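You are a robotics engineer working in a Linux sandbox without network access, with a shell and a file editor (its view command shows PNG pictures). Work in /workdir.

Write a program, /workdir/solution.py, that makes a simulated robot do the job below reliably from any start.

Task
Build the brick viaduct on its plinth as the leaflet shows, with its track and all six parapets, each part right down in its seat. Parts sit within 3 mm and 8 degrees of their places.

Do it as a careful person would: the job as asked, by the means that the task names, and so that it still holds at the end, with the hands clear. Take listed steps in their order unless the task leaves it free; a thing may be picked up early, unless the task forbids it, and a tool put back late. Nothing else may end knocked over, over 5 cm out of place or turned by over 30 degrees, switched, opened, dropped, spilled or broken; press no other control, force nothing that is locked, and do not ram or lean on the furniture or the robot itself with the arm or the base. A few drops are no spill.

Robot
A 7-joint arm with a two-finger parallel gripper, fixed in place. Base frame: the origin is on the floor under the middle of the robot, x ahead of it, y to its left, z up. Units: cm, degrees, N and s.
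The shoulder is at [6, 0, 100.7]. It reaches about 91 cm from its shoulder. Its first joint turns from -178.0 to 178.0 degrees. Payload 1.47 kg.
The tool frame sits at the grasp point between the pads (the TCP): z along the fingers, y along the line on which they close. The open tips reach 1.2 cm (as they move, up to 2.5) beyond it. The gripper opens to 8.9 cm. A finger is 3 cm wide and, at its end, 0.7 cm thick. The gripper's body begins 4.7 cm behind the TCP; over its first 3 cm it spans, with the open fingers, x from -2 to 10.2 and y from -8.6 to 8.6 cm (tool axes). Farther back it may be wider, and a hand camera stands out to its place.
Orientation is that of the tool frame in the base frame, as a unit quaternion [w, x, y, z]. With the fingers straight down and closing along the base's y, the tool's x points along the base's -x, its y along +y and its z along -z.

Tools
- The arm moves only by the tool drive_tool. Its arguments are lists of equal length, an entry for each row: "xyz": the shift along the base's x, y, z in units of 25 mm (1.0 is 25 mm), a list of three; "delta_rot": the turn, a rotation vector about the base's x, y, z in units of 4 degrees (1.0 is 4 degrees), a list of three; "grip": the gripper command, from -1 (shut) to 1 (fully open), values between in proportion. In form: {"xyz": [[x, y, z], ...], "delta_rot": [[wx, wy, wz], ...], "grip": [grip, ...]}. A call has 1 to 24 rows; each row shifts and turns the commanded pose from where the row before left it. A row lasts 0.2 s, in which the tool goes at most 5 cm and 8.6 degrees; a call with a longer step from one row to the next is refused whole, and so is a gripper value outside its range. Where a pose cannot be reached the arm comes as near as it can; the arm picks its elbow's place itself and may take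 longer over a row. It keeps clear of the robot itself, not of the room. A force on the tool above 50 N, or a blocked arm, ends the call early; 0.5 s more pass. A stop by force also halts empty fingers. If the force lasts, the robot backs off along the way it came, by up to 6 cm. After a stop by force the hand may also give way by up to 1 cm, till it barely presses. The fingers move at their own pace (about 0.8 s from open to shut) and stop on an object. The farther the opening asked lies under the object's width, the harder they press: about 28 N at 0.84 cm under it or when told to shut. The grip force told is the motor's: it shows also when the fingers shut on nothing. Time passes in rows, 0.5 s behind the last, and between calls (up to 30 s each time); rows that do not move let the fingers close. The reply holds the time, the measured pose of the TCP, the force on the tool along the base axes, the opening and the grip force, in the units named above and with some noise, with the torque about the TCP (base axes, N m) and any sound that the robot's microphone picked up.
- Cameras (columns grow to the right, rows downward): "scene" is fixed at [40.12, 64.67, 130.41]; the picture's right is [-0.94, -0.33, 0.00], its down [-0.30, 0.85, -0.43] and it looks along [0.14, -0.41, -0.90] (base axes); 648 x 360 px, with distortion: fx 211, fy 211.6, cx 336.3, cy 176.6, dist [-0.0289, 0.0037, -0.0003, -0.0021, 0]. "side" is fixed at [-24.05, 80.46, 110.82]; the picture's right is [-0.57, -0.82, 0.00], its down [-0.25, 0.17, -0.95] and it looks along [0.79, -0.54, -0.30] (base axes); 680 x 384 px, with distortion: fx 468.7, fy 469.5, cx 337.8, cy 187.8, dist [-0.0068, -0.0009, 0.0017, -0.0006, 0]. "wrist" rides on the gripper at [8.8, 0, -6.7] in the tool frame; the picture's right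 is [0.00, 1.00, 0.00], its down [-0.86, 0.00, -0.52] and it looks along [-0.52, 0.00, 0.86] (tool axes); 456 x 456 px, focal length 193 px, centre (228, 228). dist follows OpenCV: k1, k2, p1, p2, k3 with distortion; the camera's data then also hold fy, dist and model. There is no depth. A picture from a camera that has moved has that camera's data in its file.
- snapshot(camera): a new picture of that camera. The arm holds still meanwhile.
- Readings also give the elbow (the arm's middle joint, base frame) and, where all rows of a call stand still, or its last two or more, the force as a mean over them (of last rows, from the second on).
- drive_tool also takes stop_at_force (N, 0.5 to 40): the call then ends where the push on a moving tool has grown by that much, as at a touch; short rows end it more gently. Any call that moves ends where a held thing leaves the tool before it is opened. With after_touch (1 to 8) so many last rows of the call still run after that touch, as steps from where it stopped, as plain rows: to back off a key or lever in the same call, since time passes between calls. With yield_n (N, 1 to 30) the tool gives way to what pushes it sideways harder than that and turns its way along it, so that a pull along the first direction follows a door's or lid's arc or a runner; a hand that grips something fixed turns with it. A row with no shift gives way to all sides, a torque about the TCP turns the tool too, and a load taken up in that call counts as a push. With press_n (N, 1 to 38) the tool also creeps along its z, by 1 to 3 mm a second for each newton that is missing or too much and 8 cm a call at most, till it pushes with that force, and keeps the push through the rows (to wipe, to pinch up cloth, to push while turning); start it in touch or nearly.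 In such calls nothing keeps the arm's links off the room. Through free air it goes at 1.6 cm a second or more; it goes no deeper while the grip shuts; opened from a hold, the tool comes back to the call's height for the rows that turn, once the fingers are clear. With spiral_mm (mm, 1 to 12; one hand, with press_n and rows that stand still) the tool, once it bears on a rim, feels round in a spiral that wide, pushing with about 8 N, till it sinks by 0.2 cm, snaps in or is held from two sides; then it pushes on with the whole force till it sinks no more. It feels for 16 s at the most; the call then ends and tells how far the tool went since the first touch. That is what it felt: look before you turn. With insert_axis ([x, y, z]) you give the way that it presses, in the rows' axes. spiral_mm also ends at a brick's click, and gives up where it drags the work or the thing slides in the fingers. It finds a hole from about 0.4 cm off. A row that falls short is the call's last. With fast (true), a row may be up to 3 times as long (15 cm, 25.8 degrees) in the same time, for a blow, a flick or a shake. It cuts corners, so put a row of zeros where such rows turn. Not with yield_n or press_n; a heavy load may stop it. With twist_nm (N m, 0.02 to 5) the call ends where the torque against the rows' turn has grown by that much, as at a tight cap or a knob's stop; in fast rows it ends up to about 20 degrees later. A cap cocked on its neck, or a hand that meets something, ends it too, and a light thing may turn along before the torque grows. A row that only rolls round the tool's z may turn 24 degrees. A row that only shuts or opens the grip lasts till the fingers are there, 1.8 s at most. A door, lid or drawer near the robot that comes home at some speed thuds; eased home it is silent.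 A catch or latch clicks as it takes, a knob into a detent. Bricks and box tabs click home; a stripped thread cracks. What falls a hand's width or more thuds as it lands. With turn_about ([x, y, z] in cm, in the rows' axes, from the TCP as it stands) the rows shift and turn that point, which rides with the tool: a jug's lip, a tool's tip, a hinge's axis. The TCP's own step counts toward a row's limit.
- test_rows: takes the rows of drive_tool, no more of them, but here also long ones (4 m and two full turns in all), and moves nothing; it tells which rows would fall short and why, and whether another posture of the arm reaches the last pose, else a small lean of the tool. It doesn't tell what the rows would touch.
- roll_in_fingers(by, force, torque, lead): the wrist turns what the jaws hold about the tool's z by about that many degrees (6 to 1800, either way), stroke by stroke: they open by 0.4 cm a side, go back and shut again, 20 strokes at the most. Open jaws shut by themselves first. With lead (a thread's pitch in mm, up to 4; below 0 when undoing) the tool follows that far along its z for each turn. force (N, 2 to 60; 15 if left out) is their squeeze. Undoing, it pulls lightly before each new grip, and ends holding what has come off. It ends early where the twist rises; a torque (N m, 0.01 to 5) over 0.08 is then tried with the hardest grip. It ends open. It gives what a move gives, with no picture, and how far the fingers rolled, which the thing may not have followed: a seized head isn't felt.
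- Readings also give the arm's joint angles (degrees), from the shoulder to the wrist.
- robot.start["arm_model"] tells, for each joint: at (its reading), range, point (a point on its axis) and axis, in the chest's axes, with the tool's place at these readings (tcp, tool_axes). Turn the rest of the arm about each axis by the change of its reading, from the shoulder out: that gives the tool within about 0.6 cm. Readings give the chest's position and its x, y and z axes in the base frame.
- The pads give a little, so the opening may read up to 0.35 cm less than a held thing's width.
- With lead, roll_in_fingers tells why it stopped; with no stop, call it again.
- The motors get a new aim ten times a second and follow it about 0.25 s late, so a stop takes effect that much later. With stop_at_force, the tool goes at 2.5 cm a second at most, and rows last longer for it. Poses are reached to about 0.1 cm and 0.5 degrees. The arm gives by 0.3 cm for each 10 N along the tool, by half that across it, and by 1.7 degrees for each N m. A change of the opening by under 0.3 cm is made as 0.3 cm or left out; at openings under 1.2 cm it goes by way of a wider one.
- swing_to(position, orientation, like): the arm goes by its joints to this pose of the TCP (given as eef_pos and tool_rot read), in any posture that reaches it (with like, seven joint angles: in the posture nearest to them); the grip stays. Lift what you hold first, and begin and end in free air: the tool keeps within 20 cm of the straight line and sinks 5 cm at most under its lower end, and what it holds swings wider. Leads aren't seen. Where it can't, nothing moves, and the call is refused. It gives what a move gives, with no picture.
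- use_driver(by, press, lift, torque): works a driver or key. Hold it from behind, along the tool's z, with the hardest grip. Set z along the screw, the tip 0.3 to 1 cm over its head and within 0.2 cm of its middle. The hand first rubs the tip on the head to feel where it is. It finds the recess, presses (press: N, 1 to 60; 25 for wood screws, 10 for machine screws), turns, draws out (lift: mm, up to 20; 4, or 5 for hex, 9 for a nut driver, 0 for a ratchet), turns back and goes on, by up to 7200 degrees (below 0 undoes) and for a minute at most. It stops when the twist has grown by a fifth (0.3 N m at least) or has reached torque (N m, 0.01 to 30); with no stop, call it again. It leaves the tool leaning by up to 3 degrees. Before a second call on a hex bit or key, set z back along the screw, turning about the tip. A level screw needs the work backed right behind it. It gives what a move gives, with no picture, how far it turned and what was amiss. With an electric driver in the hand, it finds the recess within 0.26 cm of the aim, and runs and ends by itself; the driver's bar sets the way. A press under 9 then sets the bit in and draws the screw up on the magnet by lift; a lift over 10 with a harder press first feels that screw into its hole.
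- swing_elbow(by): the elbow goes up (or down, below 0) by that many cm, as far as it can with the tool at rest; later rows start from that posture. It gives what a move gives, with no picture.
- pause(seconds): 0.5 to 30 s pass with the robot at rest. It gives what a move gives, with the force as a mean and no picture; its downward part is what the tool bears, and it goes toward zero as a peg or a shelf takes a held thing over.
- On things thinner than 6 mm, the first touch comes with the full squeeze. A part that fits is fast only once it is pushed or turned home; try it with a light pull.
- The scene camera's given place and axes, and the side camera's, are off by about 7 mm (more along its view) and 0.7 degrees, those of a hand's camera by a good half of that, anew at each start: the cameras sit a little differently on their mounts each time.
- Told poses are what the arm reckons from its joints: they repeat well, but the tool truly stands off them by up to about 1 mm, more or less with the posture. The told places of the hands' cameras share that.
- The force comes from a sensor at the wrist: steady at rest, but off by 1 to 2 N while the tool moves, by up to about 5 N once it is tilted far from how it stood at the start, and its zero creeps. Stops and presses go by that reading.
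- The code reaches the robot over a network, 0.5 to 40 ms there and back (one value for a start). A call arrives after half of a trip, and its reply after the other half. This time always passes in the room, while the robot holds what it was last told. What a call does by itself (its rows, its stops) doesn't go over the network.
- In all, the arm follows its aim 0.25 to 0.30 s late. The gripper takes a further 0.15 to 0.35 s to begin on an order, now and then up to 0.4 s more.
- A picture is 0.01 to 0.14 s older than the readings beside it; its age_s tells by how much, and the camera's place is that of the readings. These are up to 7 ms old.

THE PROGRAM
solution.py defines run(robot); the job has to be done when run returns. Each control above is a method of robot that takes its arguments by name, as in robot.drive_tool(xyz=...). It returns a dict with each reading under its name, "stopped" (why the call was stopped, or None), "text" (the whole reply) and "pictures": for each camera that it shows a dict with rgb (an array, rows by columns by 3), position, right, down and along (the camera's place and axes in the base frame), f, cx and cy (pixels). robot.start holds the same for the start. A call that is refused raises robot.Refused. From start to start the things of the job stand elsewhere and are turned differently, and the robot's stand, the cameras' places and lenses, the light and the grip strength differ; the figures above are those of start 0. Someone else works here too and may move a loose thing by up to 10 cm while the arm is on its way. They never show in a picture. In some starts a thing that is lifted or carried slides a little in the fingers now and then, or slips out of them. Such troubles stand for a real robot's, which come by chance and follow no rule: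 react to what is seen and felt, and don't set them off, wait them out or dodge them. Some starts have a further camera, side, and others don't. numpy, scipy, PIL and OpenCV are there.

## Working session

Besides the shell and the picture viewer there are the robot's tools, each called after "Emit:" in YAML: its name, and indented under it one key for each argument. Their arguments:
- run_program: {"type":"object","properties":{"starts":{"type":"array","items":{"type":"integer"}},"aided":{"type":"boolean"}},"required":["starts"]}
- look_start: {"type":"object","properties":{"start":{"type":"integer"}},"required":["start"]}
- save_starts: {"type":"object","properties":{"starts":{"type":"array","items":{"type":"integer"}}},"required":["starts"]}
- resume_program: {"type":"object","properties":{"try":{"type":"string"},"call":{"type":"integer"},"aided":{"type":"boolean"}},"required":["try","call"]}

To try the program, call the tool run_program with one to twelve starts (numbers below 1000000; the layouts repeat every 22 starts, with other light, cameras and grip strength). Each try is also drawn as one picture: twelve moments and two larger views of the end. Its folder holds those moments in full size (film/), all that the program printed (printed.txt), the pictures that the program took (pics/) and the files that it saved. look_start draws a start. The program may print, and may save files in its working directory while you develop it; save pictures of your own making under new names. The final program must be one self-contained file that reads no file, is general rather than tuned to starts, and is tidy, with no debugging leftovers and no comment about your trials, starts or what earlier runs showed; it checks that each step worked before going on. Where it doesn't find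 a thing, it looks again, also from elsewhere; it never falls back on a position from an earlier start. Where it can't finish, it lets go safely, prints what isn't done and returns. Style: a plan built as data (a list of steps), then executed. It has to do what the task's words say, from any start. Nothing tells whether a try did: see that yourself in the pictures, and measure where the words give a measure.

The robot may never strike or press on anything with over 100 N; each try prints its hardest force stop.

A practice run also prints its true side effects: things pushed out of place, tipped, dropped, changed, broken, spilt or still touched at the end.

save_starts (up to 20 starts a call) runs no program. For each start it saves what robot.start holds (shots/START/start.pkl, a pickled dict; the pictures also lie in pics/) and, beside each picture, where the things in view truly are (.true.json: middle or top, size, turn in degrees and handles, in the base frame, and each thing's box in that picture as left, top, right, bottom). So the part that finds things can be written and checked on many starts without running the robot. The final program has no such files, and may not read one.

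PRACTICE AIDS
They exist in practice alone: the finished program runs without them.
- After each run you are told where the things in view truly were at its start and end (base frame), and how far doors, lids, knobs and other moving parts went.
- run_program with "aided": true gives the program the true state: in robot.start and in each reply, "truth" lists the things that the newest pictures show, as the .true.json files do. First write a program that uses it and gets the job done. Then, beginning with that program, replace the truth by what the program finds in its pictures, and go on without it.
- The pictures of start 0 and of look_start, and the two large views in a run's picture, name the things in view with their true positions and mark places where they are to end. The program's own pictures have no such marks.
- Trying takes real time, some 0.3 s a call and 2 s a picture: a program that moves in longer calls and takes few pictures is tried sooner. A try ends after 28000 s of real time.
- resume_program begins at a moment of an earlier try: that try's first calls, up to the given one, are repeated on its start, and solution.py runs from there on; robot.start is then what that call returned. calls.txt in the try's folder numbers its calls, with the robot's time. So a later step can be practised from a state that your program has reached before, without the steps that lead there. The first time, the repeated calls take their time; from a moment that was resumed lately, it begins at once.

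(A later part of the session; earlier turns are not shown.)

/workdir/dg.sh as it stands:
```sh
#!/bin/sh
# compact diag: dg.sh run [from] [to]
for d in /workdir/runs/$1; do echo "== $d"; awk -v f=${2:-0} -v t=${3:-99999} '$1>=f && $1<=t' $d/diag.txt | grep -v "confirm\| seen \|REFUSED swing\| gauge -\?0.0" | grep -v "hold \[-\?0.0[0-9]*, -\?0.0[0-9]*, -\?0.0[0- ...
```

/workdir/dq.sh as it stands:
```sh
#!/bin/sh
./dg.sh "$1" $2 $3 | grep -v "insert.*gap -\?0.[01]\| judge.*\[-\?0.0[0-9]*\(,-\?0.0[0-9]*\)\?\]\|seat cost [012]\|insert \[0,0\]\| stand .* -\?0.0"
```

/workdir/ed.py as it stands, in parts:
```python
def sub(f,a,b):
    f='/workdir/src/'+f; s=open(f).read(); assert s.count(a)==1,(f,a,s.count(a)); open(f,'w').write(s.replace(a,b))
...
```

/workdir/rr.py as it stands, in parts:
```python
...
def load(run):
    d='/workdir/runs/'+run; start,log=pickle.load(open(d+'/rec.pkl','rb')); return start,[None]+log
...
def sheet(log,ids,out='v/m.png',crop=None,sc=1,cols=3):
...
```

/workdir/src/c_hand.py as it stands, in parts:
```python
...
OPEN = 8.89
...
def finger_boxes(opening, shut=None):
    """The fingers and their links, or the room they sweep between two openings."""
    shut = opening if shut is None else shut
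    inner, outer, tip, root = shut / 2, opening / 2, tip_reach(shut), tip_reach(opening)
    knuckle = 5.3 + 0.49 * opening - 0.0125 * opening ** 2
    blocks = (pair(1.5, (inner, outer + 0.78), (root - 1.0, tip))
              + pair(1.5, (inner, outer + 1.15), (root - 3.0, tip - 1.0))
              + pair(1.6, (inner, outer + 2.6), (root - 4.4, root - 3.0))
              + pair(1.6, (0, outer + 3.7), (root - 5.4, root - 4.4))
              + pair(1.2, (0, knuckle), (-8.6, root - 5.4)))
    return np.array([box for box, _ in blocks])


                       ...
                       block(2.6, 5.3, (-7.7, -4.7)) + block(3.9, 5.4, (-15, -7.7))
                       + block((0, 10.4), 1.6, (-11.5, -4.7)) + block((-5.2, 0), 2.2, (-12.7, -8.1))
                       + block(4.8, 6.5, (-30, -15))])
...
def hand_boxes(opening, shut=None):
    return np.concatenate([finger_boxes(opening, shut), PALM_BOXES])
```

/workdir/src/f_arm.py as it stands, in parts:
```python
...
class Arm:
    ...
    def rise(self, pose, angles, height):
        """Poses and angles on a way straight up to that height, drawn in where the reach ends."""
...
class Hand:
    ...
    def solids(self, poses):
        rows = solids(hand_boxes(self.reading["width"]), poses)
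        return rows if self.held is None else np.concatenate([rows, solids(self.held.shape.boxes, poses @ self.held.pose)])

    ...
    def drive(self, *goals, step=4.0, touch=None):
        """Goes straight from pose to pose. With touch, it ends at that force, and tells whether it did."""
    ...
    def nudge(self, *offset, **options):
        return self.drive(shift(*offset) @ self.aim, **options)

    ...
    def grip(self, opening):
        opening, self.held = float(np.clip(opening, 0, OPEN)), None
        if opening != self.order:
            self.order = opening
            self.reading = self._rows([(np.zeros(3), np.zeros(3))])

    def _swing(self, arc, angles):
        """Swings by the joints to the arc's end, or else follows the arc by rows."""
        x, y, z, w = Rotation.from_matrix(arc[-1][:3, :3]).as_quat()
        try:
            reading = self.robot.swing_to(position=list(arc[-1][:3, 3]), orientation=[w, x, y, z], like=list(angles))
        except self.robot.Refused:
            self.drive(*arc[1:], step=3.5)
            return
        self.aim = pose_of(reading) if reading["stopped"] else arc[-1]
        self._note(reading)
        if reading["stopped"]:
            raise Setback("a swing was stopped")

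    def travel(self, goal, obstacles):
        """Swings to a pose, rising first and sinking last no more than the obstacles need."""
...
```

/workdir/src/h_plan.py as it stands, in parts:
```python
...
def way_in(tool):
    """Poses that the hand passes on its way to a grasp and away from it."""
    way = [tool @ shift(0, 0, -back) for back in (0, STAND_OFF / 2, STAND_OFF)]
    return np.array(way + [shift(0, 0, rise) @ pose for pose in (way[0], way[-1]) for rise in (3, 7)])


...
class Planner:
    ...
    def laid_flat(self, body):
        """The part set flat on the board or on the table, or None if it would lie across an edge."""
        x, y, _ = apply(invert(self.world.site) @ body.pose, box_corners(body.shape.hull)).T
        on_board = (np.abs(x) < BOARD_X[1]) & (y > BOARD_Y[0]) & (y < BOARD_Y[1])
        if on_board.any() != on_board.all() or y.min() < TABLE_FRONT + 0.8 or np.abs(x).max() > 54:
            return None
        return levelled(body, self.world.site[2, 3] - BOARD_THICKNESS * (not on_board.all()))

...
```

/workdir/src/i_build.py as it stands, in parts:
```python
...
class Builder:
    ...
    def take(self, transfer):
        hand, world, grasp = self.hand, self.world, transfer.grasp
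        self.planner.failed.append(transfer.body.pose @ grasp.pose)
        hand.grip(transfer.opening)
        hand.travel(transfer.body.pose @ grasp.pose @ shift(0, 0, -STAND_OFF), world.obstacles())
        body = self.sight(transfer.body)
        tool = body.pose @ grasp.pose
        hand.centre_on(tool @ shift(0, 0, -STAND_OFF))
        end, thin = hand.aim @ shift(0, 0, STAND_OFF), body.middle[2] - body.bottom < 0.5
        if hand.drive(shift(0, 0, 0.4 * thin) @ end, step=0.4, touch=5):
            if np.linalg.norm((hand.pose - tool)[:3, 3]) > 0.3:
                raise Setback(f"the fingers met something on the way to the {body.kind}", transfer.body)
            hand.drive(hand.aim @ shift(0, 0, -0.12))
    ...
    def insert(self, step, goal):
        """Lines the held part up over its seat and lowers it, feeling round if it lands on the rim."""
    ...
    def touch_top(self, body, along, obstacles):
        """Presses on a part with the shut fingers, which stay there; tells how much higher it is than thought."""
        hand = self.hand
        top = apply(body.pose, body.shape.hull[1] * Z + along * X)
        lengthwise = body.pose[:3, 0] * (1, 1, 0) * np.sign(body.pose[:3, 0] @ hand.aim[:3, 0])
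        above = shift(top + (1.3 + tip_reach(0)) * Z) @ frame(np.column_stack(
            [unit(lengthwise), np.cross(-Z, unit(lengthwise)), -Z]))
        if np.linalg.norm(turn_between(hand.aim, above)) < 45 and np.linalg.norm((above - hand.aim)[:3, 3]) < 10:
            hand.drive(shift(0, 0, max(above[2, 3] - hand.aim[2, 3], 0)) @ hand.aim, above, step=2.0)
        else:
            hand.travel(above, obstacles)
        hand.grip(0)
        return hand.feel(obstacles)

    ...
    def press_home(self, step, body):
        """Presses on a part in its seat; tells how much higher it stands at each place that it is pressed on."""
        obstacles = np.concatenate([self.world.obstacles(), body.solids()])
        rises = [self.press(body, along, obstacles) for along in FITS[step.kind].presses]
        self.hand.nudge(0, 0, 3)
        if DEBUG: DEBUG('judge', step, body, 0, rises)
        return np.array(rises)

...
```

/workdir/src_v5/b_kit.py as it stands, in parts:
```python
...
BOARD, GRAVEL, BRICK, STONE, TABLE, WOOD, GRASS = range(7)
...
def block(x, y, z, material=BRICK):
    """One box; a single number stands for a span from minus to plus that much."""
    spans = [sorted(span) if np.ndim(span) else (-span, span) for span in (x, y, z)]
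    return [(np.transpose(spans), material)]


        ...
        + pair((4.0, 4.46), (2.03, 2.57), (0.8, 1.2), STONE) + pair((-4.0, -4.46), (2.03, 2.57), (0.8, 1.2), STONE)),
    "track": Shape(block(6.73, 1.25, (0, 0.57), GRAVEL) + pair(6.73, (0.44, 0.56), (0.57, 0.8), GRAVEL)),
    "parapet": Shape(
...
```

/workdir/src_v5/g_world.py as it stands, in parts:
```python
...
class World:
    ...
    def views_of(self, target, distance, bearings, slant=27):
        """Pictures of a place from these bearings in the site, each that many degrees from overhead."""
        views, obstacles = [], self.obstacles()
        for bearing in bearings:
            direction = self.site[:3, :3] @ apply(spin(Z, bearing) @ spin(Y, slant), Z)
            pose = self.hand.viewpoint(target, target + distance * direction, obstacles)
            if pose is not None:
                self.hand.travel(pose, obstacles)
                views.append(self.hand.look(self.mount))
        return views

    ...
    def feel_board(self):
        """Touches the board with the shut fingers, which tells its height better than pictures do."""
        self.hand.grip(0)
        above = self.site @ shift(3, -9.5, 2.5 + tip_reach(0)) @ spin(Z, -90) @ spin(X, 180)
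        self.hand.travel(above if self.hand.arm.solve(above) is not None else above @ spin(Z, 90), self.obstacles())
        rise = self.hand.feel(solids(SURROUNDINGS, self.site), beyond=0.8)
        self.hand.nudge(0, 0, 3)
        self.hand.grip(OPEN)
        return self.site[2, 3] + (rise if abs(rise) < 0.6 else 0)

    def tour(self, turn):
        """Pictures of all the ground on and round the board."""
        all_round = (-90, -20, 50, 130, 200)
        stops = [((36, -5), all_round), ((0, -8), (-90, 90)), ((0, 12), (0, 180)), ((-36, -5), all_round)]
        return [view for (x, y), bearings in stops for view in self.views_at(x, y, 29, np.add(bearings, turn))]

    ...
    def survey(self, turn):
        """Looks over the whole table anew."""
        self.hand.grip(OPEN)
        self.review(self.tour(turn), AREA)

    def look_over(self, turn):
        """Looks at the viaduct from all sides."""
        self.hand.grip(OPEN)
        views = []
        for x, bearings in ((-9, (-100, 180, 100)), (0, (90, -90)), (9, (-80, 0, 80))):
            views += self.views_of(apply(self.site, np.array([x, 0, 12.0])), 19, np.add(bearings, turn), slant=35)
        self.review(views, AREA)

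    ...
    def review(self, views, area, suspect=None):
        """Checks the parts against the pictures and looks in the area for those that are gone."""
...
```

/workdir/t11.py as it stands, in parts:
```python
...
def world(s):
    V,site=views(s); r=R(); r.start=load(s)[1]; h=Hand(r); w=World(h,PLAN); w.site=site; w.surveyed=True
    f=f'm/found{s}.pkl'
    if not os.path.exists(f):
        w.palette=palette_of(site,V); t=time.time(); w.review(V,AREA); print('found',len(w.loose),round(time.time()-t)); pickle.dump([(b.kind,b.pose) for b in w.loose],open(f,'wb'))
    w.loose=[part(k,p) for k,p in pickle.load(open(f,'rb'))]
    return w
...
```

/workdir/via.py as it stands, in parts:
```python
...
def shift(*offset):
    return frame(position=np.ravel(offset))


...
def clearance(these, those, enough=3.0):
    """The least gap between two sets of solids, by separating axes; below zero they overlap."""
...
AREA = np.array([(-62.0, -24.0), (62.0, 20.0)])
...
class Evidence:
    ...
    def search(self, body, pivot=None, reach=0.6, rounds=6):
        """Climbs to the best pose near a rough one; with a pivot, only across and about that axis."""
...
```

```bash
cd /workdir; ./dq.sh 027_start119 | sed -n 1,50p; cat exp3.py; cat devrun.py
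```

```text
== /workdir/runs/027_start119
 50 127 gauge -inf
 59 142 FLIP track
 59 142 !! flipped
 72 156 no flip
 109 212 STOP the held thing left the tool; the commanded pose is now the measured one
 109 212 !! the abutment has left the fingers
 122 228 MISSING ['deck']
 166 308 P abu(-33.7,-3.51,3.57 y89 t79) abu(-24.00,0.50,6.45 y-30 t0) cost 4.0 w4.0 o5.8 t21>58 sq1
 209 386 STOP the held thing left the tool; the commanded pose is now the measured one
 209 386 !! the abutment has left the fingers
 228 427 P abu(13.8,-9.26,3.14 y90 t104) seat cost 7.2 w5.2 o7.0 t72>32 sq1
 248 461 insert [0,1] gap 0.82 seat [0.02,0.02]
 276 498 STOP stopped in row 6: the held thing left the tool; the commanded pose is now the measured one
 276 498 !! the pier has left the fingers
 323 569 P pie(-47.0,5.45,1.43 y169 t90) pie(-27.00,0.50,5.45 y120 t0) cost 5.3 w2.0 o3.8 t20>70 sq1
 386 658 STOP stopped in row 5: the held thing left the tool; the commanded pose is now the measured one
 386 658 !! the arch has left the fingers
 457 776 P arc(43.2,6.12,1.74 y41 t9) seat cost 3.8 w4.0 o5.8 t23>32 sq1
 518 872 hold [0.02,0.03,0.42] [0.0,0.3,0.2] [0.88,1.0,1.05,1.0,0.84] e[-0.04,0.04,-0.09] t0
 553 923 P tra(-8.5,-15.49,1.10 y0 t0) seat cost 3.0 w2.5 o4.3 t0>0 sq1
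 592 978 P tra(8.6,-9.68,0.40 y1 t180) tra(-33.00,-2.00,6.73 y-180 t90) cost 6.1 w2.5 o4.3 t20>70 sq1
 597 986 sight [-0.01,-0.01,0.0] 0.12 e[-0.02,-0.01,-0.03] t180
 597 986 !! the track is not where it was
 612 1004 P tra(9.6,-11.46,0.40 y10 t180) tra(-33.00,-2.00,6.73 y-180 t90) cost 7.4 w2.5 o4.3 t20>70 sq1
 644 1059 P tra(-38.2,-4.93,0.40 y30 t0) seat cost 3.0 w2.5 o4.3 t0>0 sq1
 655 1077 STOP the held thing left the tool; the commanded pose is now the measured one
 655 1077 !! the track has left the fingers
 682 1118 P tra(-20.3,4.07,2.04 y22 t15) seat cost 3.1 w2.5 o4.3 t15>0 sq1
 695 1142 DROP on deck [ 0.1 -0.1 0.7 8.9]
 695 1142 !! the track has left the fingers
 705 1154 P tra(6.7,0.06,13.51 y10 t4) drag [0.1,-0.7] t0
 721 1183 P tra(6.7,-0.23,13.87 y10 t5) drag [-0.1,1.1] t0
 737 1209 P tra(6.7,0.21,13.83 y7 t5) drag [0.1,-0.7] t0
 753 1235 P tra(6.7,-0.05,13.77 y8 t5) drag [-0.0,0.8] t0
 794 1297 judge tra(6.7,0.10,13.30 y0 t0) 0 [-0.06,-inf] e[-0.1,-0.05,0.17] t3
 794 1297 !! the right track is not right in its seat
 805 1311 P tra(6.8,0.14,13.30 y0 t2) drag [-0.0,-0.1] t0
 830 1352 judge tra(6.8,0.02,13.30 y1 t0) 0 [-0.04,-0.35] e[-0.09,0.02,0.17] t3
 830 1352 !! the right track is not right in its seat
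 841 1366 P tra(6.7,0.08,13.45 y0 t1) drag [0.0,0.0] t0
 866 1409 judge tra(6.7,0.02,13.30 y1 t0) 0 [-0.05,-0.34] e[-0.1,0.01,0.17] t3
 866 1409 !! the right track is not right in its seat
 877 1423 P tra(6.8,0.08,13.39 y1 t1) drag [-0.0,0.0] t0
 902 1465 judge tra(6.8,0.03,13.30 y1 t0) 0 [-0.05,-0.34] e[-0.09,0.02,0.17] t3
 902 1465 !! the right track is not right in its seat
 913 1482 P tra(6.8,0.10,13.44 y1 t2) drag [-0.0,-0.0] t0
 938 1521 judge tra(6.7,0.08,13.30 y1 t0) 0 [-0.02,-inf] e[-0.06,-0.0,0.17] t3
 938 1521 !! the right track is not right in its seat
 949 1539 P tra(6.7,0.04,13.32 y-0 t3) seat cost 9.8 w2.5 o4.3 t7>10 sq1
"""recovery practice: parts are let fall on their way"""
import numpy as np
def main(via,rec,chance,most=6):
    g=np.random.default_rng(int(abs(rec.start['eef_pos'][0]*100+rec.start['eef_pos'][1]*7+rec.start['pictures']['wrist']['rgb'].sum())))
    swing=via.Hand._swing; drops=[]
    def sw(self,arc,angles):
        if self.held is None or len(drops)>=most or g.random()>chance.get(self.held.kind,0)*0.5**drops.count(self.held.kind): return swing(self,arc,angles)
        drops.append(self.held.kind); way=[self.aim]
        for p in arc[1:]: way+=via.between(way[-1],p,3.5)[1:]
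        share=0 if g.random()<0.25 else min(g.uniform(0,1.2),1); k=max(int(share*(len(way)-1))-1,0); end=min(k+3,len(way)-1) if share else 0
        if k>18: self.drive(*way[1:k-17],step=3.6); way=way[k-18:]; end-=k-18; k=18
        rows=[(b[:3,3]-a[:3,3],via.turn_between(a,b)) for a,b in zip(way[:end],way[1:end+1])]+[(np.zeros(3),np.zeros(3))]*3
        wide=min(self.reading['width']+0.8,8.89); grips=[self.order]*k+[wide]*(len(rows)-k)
        self.reading=self.robot.drive_tool(xyz=[list(m/2.5) for m,_ in rows],delta_rot=[list(t/4) for _,t in rows],grip=[2*x/8.89-1 for x in grips])
        self.order=wide; self.aim=self.pose; lost,self.held=self.load,None; rec.note('DROP',lost.kind,round(share,2))
        raise via.Setback('a %s has left the fingers'%lost.kind,lost)
    via.Hand._swing=sw; via.run(rec)
"""dev wrapper: records calls, prints diagnostics"""
import sys,os,pickle,time,traceback,shutil
import numpy as np
KN={'viaduct abutment':'abutment','viaduct pier':'pier','viaduct arch':'arch','deck slab':'deck','viaduct track':'track','parapet wall':'parapet'}
LIMITS={'setbacks':7,'sim':1300}
class Cap(Exception): pass
class Rec:
    def __init__(s,r): s.r=r; s.start=r.start; s.Refused=r.Refused; s.log=[]; s.truth=[]; s.t=0; s.n=0
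    def __getattr__(s,name):
        def call(**k):
            s.n+=1
            if s.t-s.start['t']>LIMITS['sim']: raise Cap()
            try: out=getattr(s.r,name)(**k)
            except s.r.Refused as e: s.log.append((name,k,str(e))); s.note('REFUSED',name,str(e)[:150]); raise
            s.t=out.get('t',s.t)
            if out.get('stopped') and 'as was asked' not in out['stopped']: s.note('STOP',out['stopped'][:150])
            if name=='snapshot': s.truth=out.get('truth') or []
            s.log.append((name,k,out)); return out
        return call
    def note(s,*a):
        with open('diag.txt','a') as f: print('%4d %4.0f'%(s.n,s.t),*a,file=f)
def hook(via,rec):
    B={}; init=via.Builder.__init__
    def ini(self,robot): init(self,robot); B['b']=self
    via.Builder.__init__=ini
    r=lambda a,n=2:np.round(a,n).tolist()
    def loc(b):
        w=B['b'].world; l=via.invert(w.site)@b.pose
        return '%s(%.2f,%.2f,%.2f y%.0f t%.0f)'%(b.kind[:3],*via.apply(l,b.shape.middle),np.degrees(np.arctan2(l[1,0],l[0,0])),via.tilt_of(l[:3,2]))
    def err(b):
        c=[t for t in rec.truth if KN.get(t['name'])==b.kind]
        if not c: return ''
        t=min(c,key=lambda t:np.linalg.norm(t['centre']-b.middle)); d=(b.middle-t['centre'])@B['b'].world.site[:3,:3]
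        return 'e%s t%s'%(str(r(d)).replace(' ',''),t['tilt']) if np.linalg.norm(d)<3 else ''
    def dbg(what,*a):
        if not isinstance(what,str): rec.note('   confirm',loc(a[0]),r(what.quality(a[0])),err(a[0])); return
        if what=='hold':
            d=via.apply(a[1].pose,a[1].shape.middle)-via.apply(a[0].pose,a[0].shape.middle); rec.note('  hold',r(d),r(via.turn_between(a[0].pose,a[1].pose),1),r(a[2]),err(a[1].at(B['b'].hand.pose@a[1].pose)))
        elif what=='sight': rec.note('  sight',r(a[1].middle-a[0].middle),r(a[2]),err(a[1]))
        elif what=='insert': rec.note('  insert',a[1],'gap',r(a[2]),'seat',r((via.invert(B['b'].world.site@a[0].place)@a[4])[:2,3]))
        elif what=='judge': rec.note('  judge',loc(a[1]),r(a[2]),r(a[3]),err(a[1]))
        elif what=='plan':
            w=B['b'].world; rec.plans[rec.n]=dict(state(w),step=a[0].name,body=(a[1].kind,a[1].pose))
            t=a[2]
            if isinstance(t,via.Drag): rec.note('PLAN',a[0].name,loc(t.body),'drag',r(t.move@w.site[:3,:3],1)[:2],'t%.0f'%via.tilt_of(-t.tool[:3,2])); return
            a=(a[0],t.body if t else a[1]); rec.note('PLAN',a[0].name,loc(a[1]),t and '%s cost %.1f w%.1f o%.1f t%.0f>%.0f sq%d'%('seat' if t.seats else loc(a[1].at(t.goal)),t.cost,t.grasp.width,t.opening,via.tilt_of(-(a[1].pose@t.grasp.pose)[:3,2]),via.tilt_of(-(t.goal@t.grasp.pose)[:3,2]),t.grasp.square))
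        else: rec.note(what,*[loc(x) if hasattr(x,'kind') and hasattr(x,'pose') else x for x in a])
    via.DEBUG=dbg; rec.plans={}; rec.reviews={}
    def state(w): return dict(site=w.site,mount=w.mount,palette=w.palette,leaflet=w.leaflet.pose,loose=[(b.kind,b.pose) for b in w.loose],seated={n:(b.kind,b.pose) for n,b in w.seated.items()})
    look=via.Hand.look; review=via.World.review
    def lk(self,mount): v=look(self,mount); v.call=rec.n; return v
    def rv(self,views,area,suspect=None):
        rec.reviews[rec.n]=dict(state(self),views=[v.call for v in views],area=area,suspect=suspect and (suspect.kind,suspect.pose))
        t=time.process_time(); review(self,views,area,suspect)
        if self.missing(): rec.note('MISSING',self.missing())
        rec.reviews[rec.n]['after']=[(b.kind,b.pose) for b in self.loose]
    via.Hand.look=lk; via.World.review=rv
    def pr(*a):
        (B.get('n',0)<6 or 'not done' in str(a)) and print(*a); rec.note('!!',*a); B['n']=B.get('n',0)+1
        if B['n']>=LIMITS['setbacks']: raise Cap()
    via.print=pr
    return B
def run(robot,main=None):
    shutil.copy('/workdir/via.py','via_used.py'); sys.path.insert(0,os.getcwd()); import via_used as via
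    rec=Rec(robot); B=hook(via,rec); t0=time.time()
    try: (main(via,rec) if main else via.run(rec))
    except Cap: print('CAP')
    except Exception: print(traceback.format_exc()[-900:]); rec.note(traceback.format_exc())
    finally:
        import cv2
        for _,_,o in rec.log:
            for p in (o.get('pictures') or {}).values() if isinstance(o,dict) else (): p['rgb']=cv2.imencode('.png',p['rgb'])[1]
        pickle.dump((robot.start,rec.log),open('rec.pkl','wb')); st=dict(robot.start); st.pop('pictures',None); pickle.dump((st,rec.plans,rec.reviews),open('states.pkl','wb'))
        print('calls',rec.n,'sim',round(rec.t),'real',round(time.time()-t0),'cpu',round(time.process_time()))
```

```bash
cd /workdir; cat > q23.py <<'E'
import glob,re,collections,numpy as np
for d in sorted(glob.glob('runs/02[3-7]_*')):
    try: L=open(d+'/diag.txt').read().splitlines()
    except: continue
    o=collections.defaultdict(list)
    for l in L:
        m=re.search(r'judge (\w+)\(([-\d.]+),([-\d.]+),[-\d.]+ y([-\d]+) t\d+\) 0 \[(.*?)\]',l)
        if m: o[m[1]].append((float(m[2]),float(m[3]),int(m[4]),[float(x) for x in m[5].split(',')]))
    f=lambda k:' '.join('%d'%round(100*x) if np.isfinite(x) else 'x' for e in o[k][:6] for x in e[3])
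    print(d[5:],'| arc',f('arc'),'| dec',f('dec'),'| tra',' ; '.join('%s y%d a%d'%(' '.join('%d'%round(100*x) if np.isfinite(x) else 'x' for x in e[3]),100*e[1],(e[2]+90)%180-90) for e in o['tra'][:2]),'| par',f('par'))
E
python q23.py
```

```text
024_start110 | arc -2 -1 1 | dec -1 -2 1 | tra x x y2 a0 ; -4 -2 y1 a0 | par 
024_start111 | arc -1 0 -1 | dec 0 2 -2 | tra -5 -5 y9 a0 ; -3 -5 y7 a0 | par -1 0 1 0 0 -3 0 -1 -2 0 0 0
024_start119 | arc -3 -2 -2 124 144 | dec  | tra  | par 
024_start123 | arc 0 -3 0 | dec 0 1 0 | tra -3 -5 y10 a0 ; -6 -4 y7 a0 | par -1 -1 -2 -1 -1 -2 -2 -2 -1 -1 0 -2
025_start11 | arc -4 x -3 x x -5 | dec -3 -4 -2 | tra -6 -5 y5 a0 ; -6 -7 y12 a0 | par -5 -3 -3 -5 -5 -4 -6 -6 -4 -3 -5 -3
025_start16 | arc 3 0 1 2 0 | dec 1 1 2 0 | tra -3 -3 y9 a0 ; -1 -1 y9 a0 | par -2 -1 -1 0 -1 2 1 1 1 0 0 0
025_start5 | arc 1 0 | dec 1 -2 | tra -2 -2 y2 a0 | par 0 -2 -1 -1
025_start7 | arc -2 -3 -1 | dec -1 -1 -1 | tra -4 -4 y6 a0 ; -5 -4 y3 a0 | par -4 2 11 45 0 -1 0 0 -1 0 -2 1
026_start0 | arc -4 -2 -1 | dec -3 -3 -5 | tra -9 -8 y10 a0 ; -8 -8 y12 a0 | par -4 -4 -5 -3 -3 -3 -6 -3 -3 -3 -4 -2
026_start122 | arc -1 -1 -2 | dec 0 0 0 | tra -6 -4 y10 a0 ; -4 -4 y8 a0 | par -2 -1 -3 0 -2 -3 -1 -1 -1 -1 -2 -1
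026_start14 | arc -1 -1 -2 | dec 0 -1 -1 | tra -4 -4 y5 a0 ; -5 -6 y2 a0 | par -1 -1 -1 -4 0 -4 -1 0 0 -1 -1 0
026_start17 | arc -2 -3 -1 | dec -1 -2 -3 | tra -7 -7 y9 a0 ; -6 -7 y13 a0 | par -2 -3 -3 -5 -2 -4 -2 -1 -2 -2 -4 -4
026_start5 | arc -1 -3 -1 | dec -3 -1 -1 | tra -7 -7 y4 a0 ; -5 -5 y1 a0 | par 0 -2 -4 -3 -3 -2 -4 -3 -3 -3 -4 -5
026_start6 | arc -1 -2 0 | dec -3 -2 -1 | tra -5 -3 y7 a0 ; -5 -7 y4 a0 | par 0 -1 0 0 -2 -1 0 -3 0 -1 0 1
026_start8 | arc 1 -1 3 | dec 2 1 2 1 2 2 | tra -4 -2 y6 a0 ; -3 -3 y-2 a0 | par 0 3 0 1 2 2 2 2 1 2 1 1
026_start9 | arc -1 -2 -1 -4 -3 -3 | dec -2 -2 -2 | tra -6 -5 y14 a0 ; -5 -6 y7 a0 | par -2 -3 -2 -2 -3 -5 -1 -4 -3 -3 -4 -4
027_start110 | arc -4 0 0 | dec -1 -4 -1 1 | tra -6 -5 y9 a0 ; 15 -24 y16 a3 | par -2 -3 -1 -2 x x x x x x x x
027_start119 | arc -2 0 0 | dec -1 1 -3 x | tra -4 -6 y9 a1 ; -6 x y10 a0 | par -1 -2 -3 -2 x x x x x x x x
027_start18 | arc -2 -2 0 | dec 0 1 0 -1 -1 | tra 27 27 y-10 a-5 ; 14 22 y24 a4 | par -1 0 -1 -1 -2 0 -2 -3 -1 -1
027_start21 | arc -4 0 -4 x x x | dec -5 -3 -1 -4 x | tra 12 10 y-6 a-2 ; -21 -7 y-8 a0 | par x x x x x x x x x x x x
```

```bash
cd /workdir; cp -r src src_v6; cat > /tmp/e1.py <<'E'
import sys; sys.path.insert(0,'/workdir')
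from ed import *
sub('c_hand.py','knuckle = 5.3 + 0.49','knuckle = 5.6 + 0.49')
sub('c_hand.py','block((0, 10.4), 1.6, (-11.5, -4.7)) + block((-5.2, 0), 2.2, (-12.7, -8.1))',
 'block((0, 10.3), 1.6, (-5.8, -4.7)) + block((0, 11.3), 1.6, (-12.5, -5.8))\n                       + block((-5.6, 0), 2.2, (-12.7, -8.1))')
sub('b_kit.py','(0.57, 0.8), GRAVEL','(0.57, 0.76), GRAVEL')
sub('f_arm.py','''    def _swing(self, arc, angles):''','''    def spread(self, opening, obstacles):
        """Sets the opening, after rising as far as the fingers need to have room for that."""
        swept = hand_boxes(*sorted((opening, self.reading["width"]), reverse=True))
        way = [pose for pose, _ in self.arm.rise(self.aim, self.angles, self.aim[2, 3] + 24)]
        tight = [index for index, pose in enumerate(way) if clearance(solids(swept, pose), obstacles, 0.7) < 0.6]
        if tight and opening != self.order:
            self.drive(*way[1:tight[-1] + 2], step=3.5)
        self.grip(opening)

    def _swing(self, arc, angles):''')
sub('g_world.py','''        """Pictures of a place from these bearings in the site, each that many degrees from overhead."""
        views, obstacles = [], self.obstacles()
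''','''        """Pictures of a place from these bearings in the site, each that many degrees from overhead."""
        views, obstacles = [], self.obstacles()
        self.hand.spread(OPEN, obstacles)
''')
sub('g_world.py','''        self.hand.nudge(0, 0, 3)
        self.hand.grip(OPEN)
''','''        self.hand.nudge(0, 0, 3)
''')
sub('g_world.py','''        self.hand.grip(OPEN)
        self.review(self.tour(turn), AREA)''','''        self.review(self.tour(turn), AREA)''')
sub('g_world.py','''        self.hand.grip(OPEN)
        views = []''','''        views = []''')
sub('g_world.py','''        self.hand.grip(OPEN)
        x, y, _ = apply''','''        x, y, _ = apply''')
sub('i_build.py','        hand.grip(transfer.opening)\n','        hand.spread(transfer.opening, world.obstacles())\n')
sub('i_build.py','''        hand.grip(0)
        hand.travel(shift(0, 0, 3) @ tool''','''        hand.spread(0, world.obstacles())
        hand.travel(shift(0, 0, 3) @ tool''')
sub('h_plan.py','for rise in (3, 7)])','for rise in (3, 7, 12, 17)])')
E
python /tmp/e1.py; sh mk.sh; cat q16.py; cat q12.py; cat reg.py; cat rr.py
```

```text
"""replay a recorded plan: q16.py run call"""
from q12 import *
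def plan(run,call):
    st,plans,rev=pickle.load(open(f'runs/{run}/states.pkl','rb')); s=plans[call]
    r=R(); r.start=st; w=World(Hand(r),PLAN); w.site,w.mount,w.palette=s['site'],s['mount'],s['palette']; w.leaflet=Body(LEAFLET,s.get('leaflet',leaflet_at(w.site,0,14,0)))
    w.loose=[part(k,p) for k,p in s['loose']]; w.seated={n:part(k,p) for n,(k,p) in s['seated'].items()}
    b=next(b for b in w.loose if np.allclose(b.pose,s['body'][1])); step=next(p for p in PLAN if p.name==s['step']); return w,b,step
if __name__=='__main__':
  for c in sys.argv[2:]:
    w,b,step=plan(sys.argv[1],int(c)); P=Planner(w); print(step.name,[loc(w,o) for o in w.loose if np.linalg.norm(o.middle-b.middle)<15])
    print(' ->',show(w,P.choose(b,w.site@step.place,FITS[step.kind].proud)))
"""replay reviews: q12.py run call..."""
from q6 import *
import via
def loc(w,b):
    l=invert(w.site)@b.pose; return '%s(%.2f,%.2f,%.2f y%.0f t%.0f)'%(b.kind[:3],*apply(l,b.shape.middle),np.degrees(np.arctan2(l[1,0],l[0,0])),tilt_of(l[:3,2]))
def replay(run,call,verbose=True):
    st,plans,rev=pickle.load(open(f'runs/{run}/states.pkl','rb'))
    w0,V0,_,_=review(run,min(rev)); L=Body(LEAFLET,spot_leaflet(w0.site,V0,w0.palette))
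    w,V,a,sus=review(run,call); w.leaflet=L; before=list(w.loose)
    via.DEBUG=(lambda what,*a: isinstance(what,str) or print('   confirm',loc(w,a[0]),np.round(what.quality(a[0]),2))) if verbose else None
    t=time.time(); w.review(V,a,sus); via.DEBUG=None
    new=[b for b in w.loose if b not in before]
    print(run,call,'missing',w.missing(),'doubt',w.doubted,[loc(w,b) for b in new],'%.0fs'%(time.time()-t)); return w,V,new
def show(w,t):
    if t is None: return None
    if isinstance(t,Drag): return loc(w,t.body)+' drag %s t%d'%((t.move@w.site[:3,:3]).round(1)[:2],tilt_of(-t.tool[:3,2]))
    return loc(w,t.body)+' -> '+('seat' if t.seats else loc(w,t.body.at(t.goal)))+' cost %.1f w%.1f o%.1f t%d sq%d'%(t.cost,t.grasp.width,t.opening,tilt_of(-(t.body.pose@t.grasp.pose)[:3,2]),t.grasp.square)
if __name__=='__main__':
    for c in sys.argv[2:]:
        w,V,new=replay(sys.argv[1],int(c))
        for b in new:
            step=next((s for s in w.open_steps() if s.kind==b.kind),None)
            if step: print('  plan',show(w,Planner(w).choose(b,w.site@step.place,FITS[b.kind].proud)))
"""replay every recorded review; reg.py tag runs..  -> m/reg_tag_run.pkl ; prints differences from the record"""
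from q12 import *
import glob,os
def one(run):
    st,plans,rev=pickle.load(open(f'runs/{run}/states.pkl','rb')); start,log=rr.load(run); out={}; L=None; T=time.time()
    for n,call in enumerate(sorted(rev)):
        s=rev[call]; r=R(); r.start=st; w=World(Hand(r),PLAN); w.site,w.mount,w.palette=s['site'],s['mount'],s['palette']
        w.loose=[part(k,p) for k,p in s['loose']]; w.seated={n:part(k,p) for n,(k,p) in s['seated'].items()}
        if (run,call) in SKIP or call>UPTO.get(run,1e9): continue
        V=[]
        for i in s['views']:
            j=i-1
            while isinstance(log[j][2],str) or log[j][0]=='snapshot': j-=1
            V.append(wrist_view(rr.pic(log[i][2]),log[j][2],w.mount))
        if L is None: L=Body(LEAFLET,spot_leaflet(w.site,V,w.palette))
        w.leaflet=L; sus=s['suspect'] and next((b for b in w.loose if np.allclose(b.pose,s['suspect'][1])),None)
        w.review(V,s['area'],sus); old=[part(k,p) for k,p in s.get('after',[])]
        same=lambda a,b:a.kind==b.kind and min(map(a.distance,b.ways_round()))<0.6
        plus=[loc(w,b) for b in w.loose if not any(same(b,o) for o in old)]; minus=[loc(w,o) for o in old if not any(same(o,b) for b in w.loose)]
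        if plus or minus or w.doubted: print(run[:3]+run[9:],call,len(V),'+',*plus,'-',*minus,*(['doubt',w.doubted] if w.doubted else []),flush=True)
    print('==',run,len(rev),'%.0fs'%(time.time()-T),flush=True)
SKIP=set(); UPTO={'024_start119':270,'024_start110':400,'025_start5':380}
for run in sys.argv[1:]: one(run)
"""read a recorded run: python rr.py run a b   prints calls; import for load()"""
import sys,pickle,glob,numpy as np,cv2
def load(run):
    d='/workdir/runs/'+run; start,log=pickle.load(open(d+'/rec.pkl','rb')); return start,[None]+log
def pic(o):
    p=dict(o['pictures']['wrist']); p['rgb']=cv2.imdecode(p['rgb'],1); return p
def show(log,a,b):
    for i in range(a,b+1):
        n,k,o=log[i]
        if isinstance(o,str): print(i,n,'REFUSED',o[:80]); continue
        if n=='snapshot': print(i,n); continue
        s=''
        if n=='drive_tool': s='d%s n%d g%.2f %s'%(np.round(np.sum(k['xyz'],0)*2.5,2).tolist(),len(k['xyz']),(k['grip'][0]+1)/2*8.89,k.get('stop_at_force',''))
        print(i,n[:5],s,'t%.0f'%o['t'],o['eef_pos'],'w',o['width'],o['grip_force'],'F',o['wrist_force'],(o['stopped'] or '')[:30],o.get('sound',''))
def sheet(log,ids,out='v/m.png',crop=None,sc=1,cols=3):
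    ims=[]
    for i in ids:
        while log[i][0]!='snapshot': i+=1
        im=pic(log[i][2])['rgb'][...,::-1]
        if crop: im=im[crop[1]:crop[3],crop[0]:crop[2]]
        im=cv2.resize(np.ascontiguousarray(im),None,fx=sc,fy=sc,interpolation=cv2.INTER_CUBIC); cv2.putText(im,str(i),(5,18),0,0.6,(0,255,255),2); ims.append(im)
    while len(ims)%cols: ims.append(0*ims[0])
    cv2.imwrite(out,np.vstack([np.hstack(ims[i:i+cols]) for i in range(0,len(ims),cols)]))
if __name__=='__main__':
    start,log=load(sys.argv[1])
    for r in sys.argv[2:]: show(log,*map(int,r.split('-'))); print()
```

```bash
cd /workdir; python rr.py 027_start18 1473-1483; awk '$1>=1440 && $1<=1500' runs/027_start18/diag.txt | cut -c1-150; python - <<'E'
import rr
s,log=rr.load('027_start18'); rr.sheet(log,[1466,1470,1476,1484,1486,1488],sc=1)
E
```

```text
1473 snapshot
1474 drive d[0.0, 0.0, 0.0] n1 g3.50  t2382 [68.92, 6.85, 85.31] w 3.46 0.1 F [-0.3, 0.4, 0.7]  
1475 swing  t2389 [68.13, 3.84, 80.82] w 3.46 0.1 F [-0.5, 0.4, 0.7]  
1476 snapshot
1477 drive d[-0.04, -0.05, -0.0] n1 g3.50  t2390 [68.04, 3.84, 80.85] w 3.46 0.0 F [-0.7, 0.6, 0.8]  
1478 drive d[1.31, 0.4, -3.36] n10 g3.50 5 t2392 [69.4, 4.25, 77.43] w 3.46 0.1 F [-0.6, 0.6, 0.6]  
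1479 drive d[0.0, 0.0, -1.0] n9 g3.50 2.5 t2394 [69.39, 4.24, 76.87] w 3.46 0.0 F [-0.2, 0.3, 0.8] stopped in row 7: the force on 
1480 drive d[0.0, 0.0, 0.2] n1 g3.50  t2395 [69.39, 4.24, 77.07] w 3.46 0.0 F [-0.3, 0.5, 0.8]  
1481 drive d[0.0, 0.0, 0.0] n1 g0.40  t2396 [69.44, 4.23, 77.36] w 0.32 0.0 F [-0.7, 0.2, 4.2] stopped in row 1: the force on 
1482 drive d[-1.31, -0.4, 3.76] n4 g0.40  t2398 [68.07, 3.78, 80.97] w 0.32 0.1 F [-0.3, 0.5, 0.7]  
1483 drive d[0.0, 0.0, 0.0] n1 g8.89  t2400 [68.1, 3.77, 80.99] w 8.9 0.0 F [-0.5, 0.5, 0.6]  

1446 2346   judge par(9.07,-2.18,13.60 y0 t0) 0 [-0.01, -0.01] e[-0.0,0.07,0.01] t0
1464 2366 seen tra(-6.79,0.37,13.30 y1 t0) 0.74 0.51 4.4
1464 2366 seen tra(6.80,0.14,13.30 y0 t0) 0.8 0.64 4.6
1464 2366 seen par(0.06,2.41,13.60 y0 t0) 0.14 0.76 3.3
1464 2366 seen par(8.97,2.35,13.60 y180 t0) 0.24 0.81 3.6
1464 2366 seen par(-9.07,-2.30,13.60 y-1 t0) 0.39 0.73 3.0
1464 2366 seen par(-0.06,-2.20,13.60 y0 t0) 0.42 0.82 3.5
1464 2366 seen par(9.07,-2.18,13.60 y0 t0) 0.39 0.82 3.3
1464 2366 seen par(46.88,-1.72,-0.91 y63 t90) 0.62 0.53 2.8
1473 2379 seen tra(-6.79,0.37,13.30 y1 t0) 0.0 0.0 0.0
1473 2379 seen tra(6.80,0.14,13.30 y0 t0) 0.0 0.0 0.0
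1473 2379 seen par(0.06,2.41,13.60 y0 t0) 0.0 0.0 0.0
1473 2379 seen par(8.97,2.35,13.60 y180 t0) 0.0 0.0 0.0
1473 2379 seen par(-9.07,-2.30,13.60 y-1 t0) 0.0 0.0 0.0
1473 2379 seen par(-0.06,-2.20,13.60 y0 t0) 0.0 0.0 0.0
1473 2379 seen par(9.07,-2.18,13.60 y0 t0) 0.0 0.0 0.0
1473 2379    confirm par(46.95,-1.71,-0.91 y62 t90) [0.74, 0.65, 57.57] e[0.05,0.05,0.01] t89
1473 2379 PLAN far left parapet par(46.95,-1.71,-0.91 y62 t90) par(-33.00,-14.50,4.39 y-90 t90) cost 8.6 w1.7 o3.5 t20>70 sq1
1476 2389   sight [-0.03, -0.04, -0.0] 0.54 e[0.05,-0.0,0.0] t89
1479 2394 gauge 0.05
1481 2396 STOP stopped in row 1: the force on the tool passed its limit at 50 N (the readings are from after the stop); the commanded pose is now the 
1481 2396 !! the fingers missed the parapet
1491 2409 seen tra(-6.79,0.37,13.30 y1 t0) 0.0 0.0 0.0
1491 2409 seen tra(6.80,0.14,13.30 y0 t0) 0.0 0.0 0.0
1491 2409 seen par(0.06,2.41,13.60 y0 t0) 0.0 0.0 0.0
1491 2409 seen par(8.97,2.35,13.60 y180 t0) 0.0 0.0 0.0
1491 2409 seen par(-9.07,-2.30,13.60 y-1 t0) 0.0 0.0 0.0
1491 2409 seen par(-0.06,-2.20,13.60 y0 t0) 0.0 0.0 0.0
1491 2409 seen par(9.07,-2.18,13.60 y0 t0) 0.0 0.0 0.0
1491 2409    confirm par(45.84,-1.28,-0.91 y66 t90) [0.75, 0.65, 57.43] e[-0.0,-0.01,0.01] t89
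1491 2409 PLAN far left parapet par(45.84,-1.28,-0.91 y66 t90) par(-33.00,-14.50,4.39 y-90 t90) cost 9.7 w1.7 o3.5 t20>70 sq1
1494 2418   sight [0.03, -0.08, -0.0] 0.56 e[0.08,-0.05,0.0] t89
1497 2423 gauge 0.02
```

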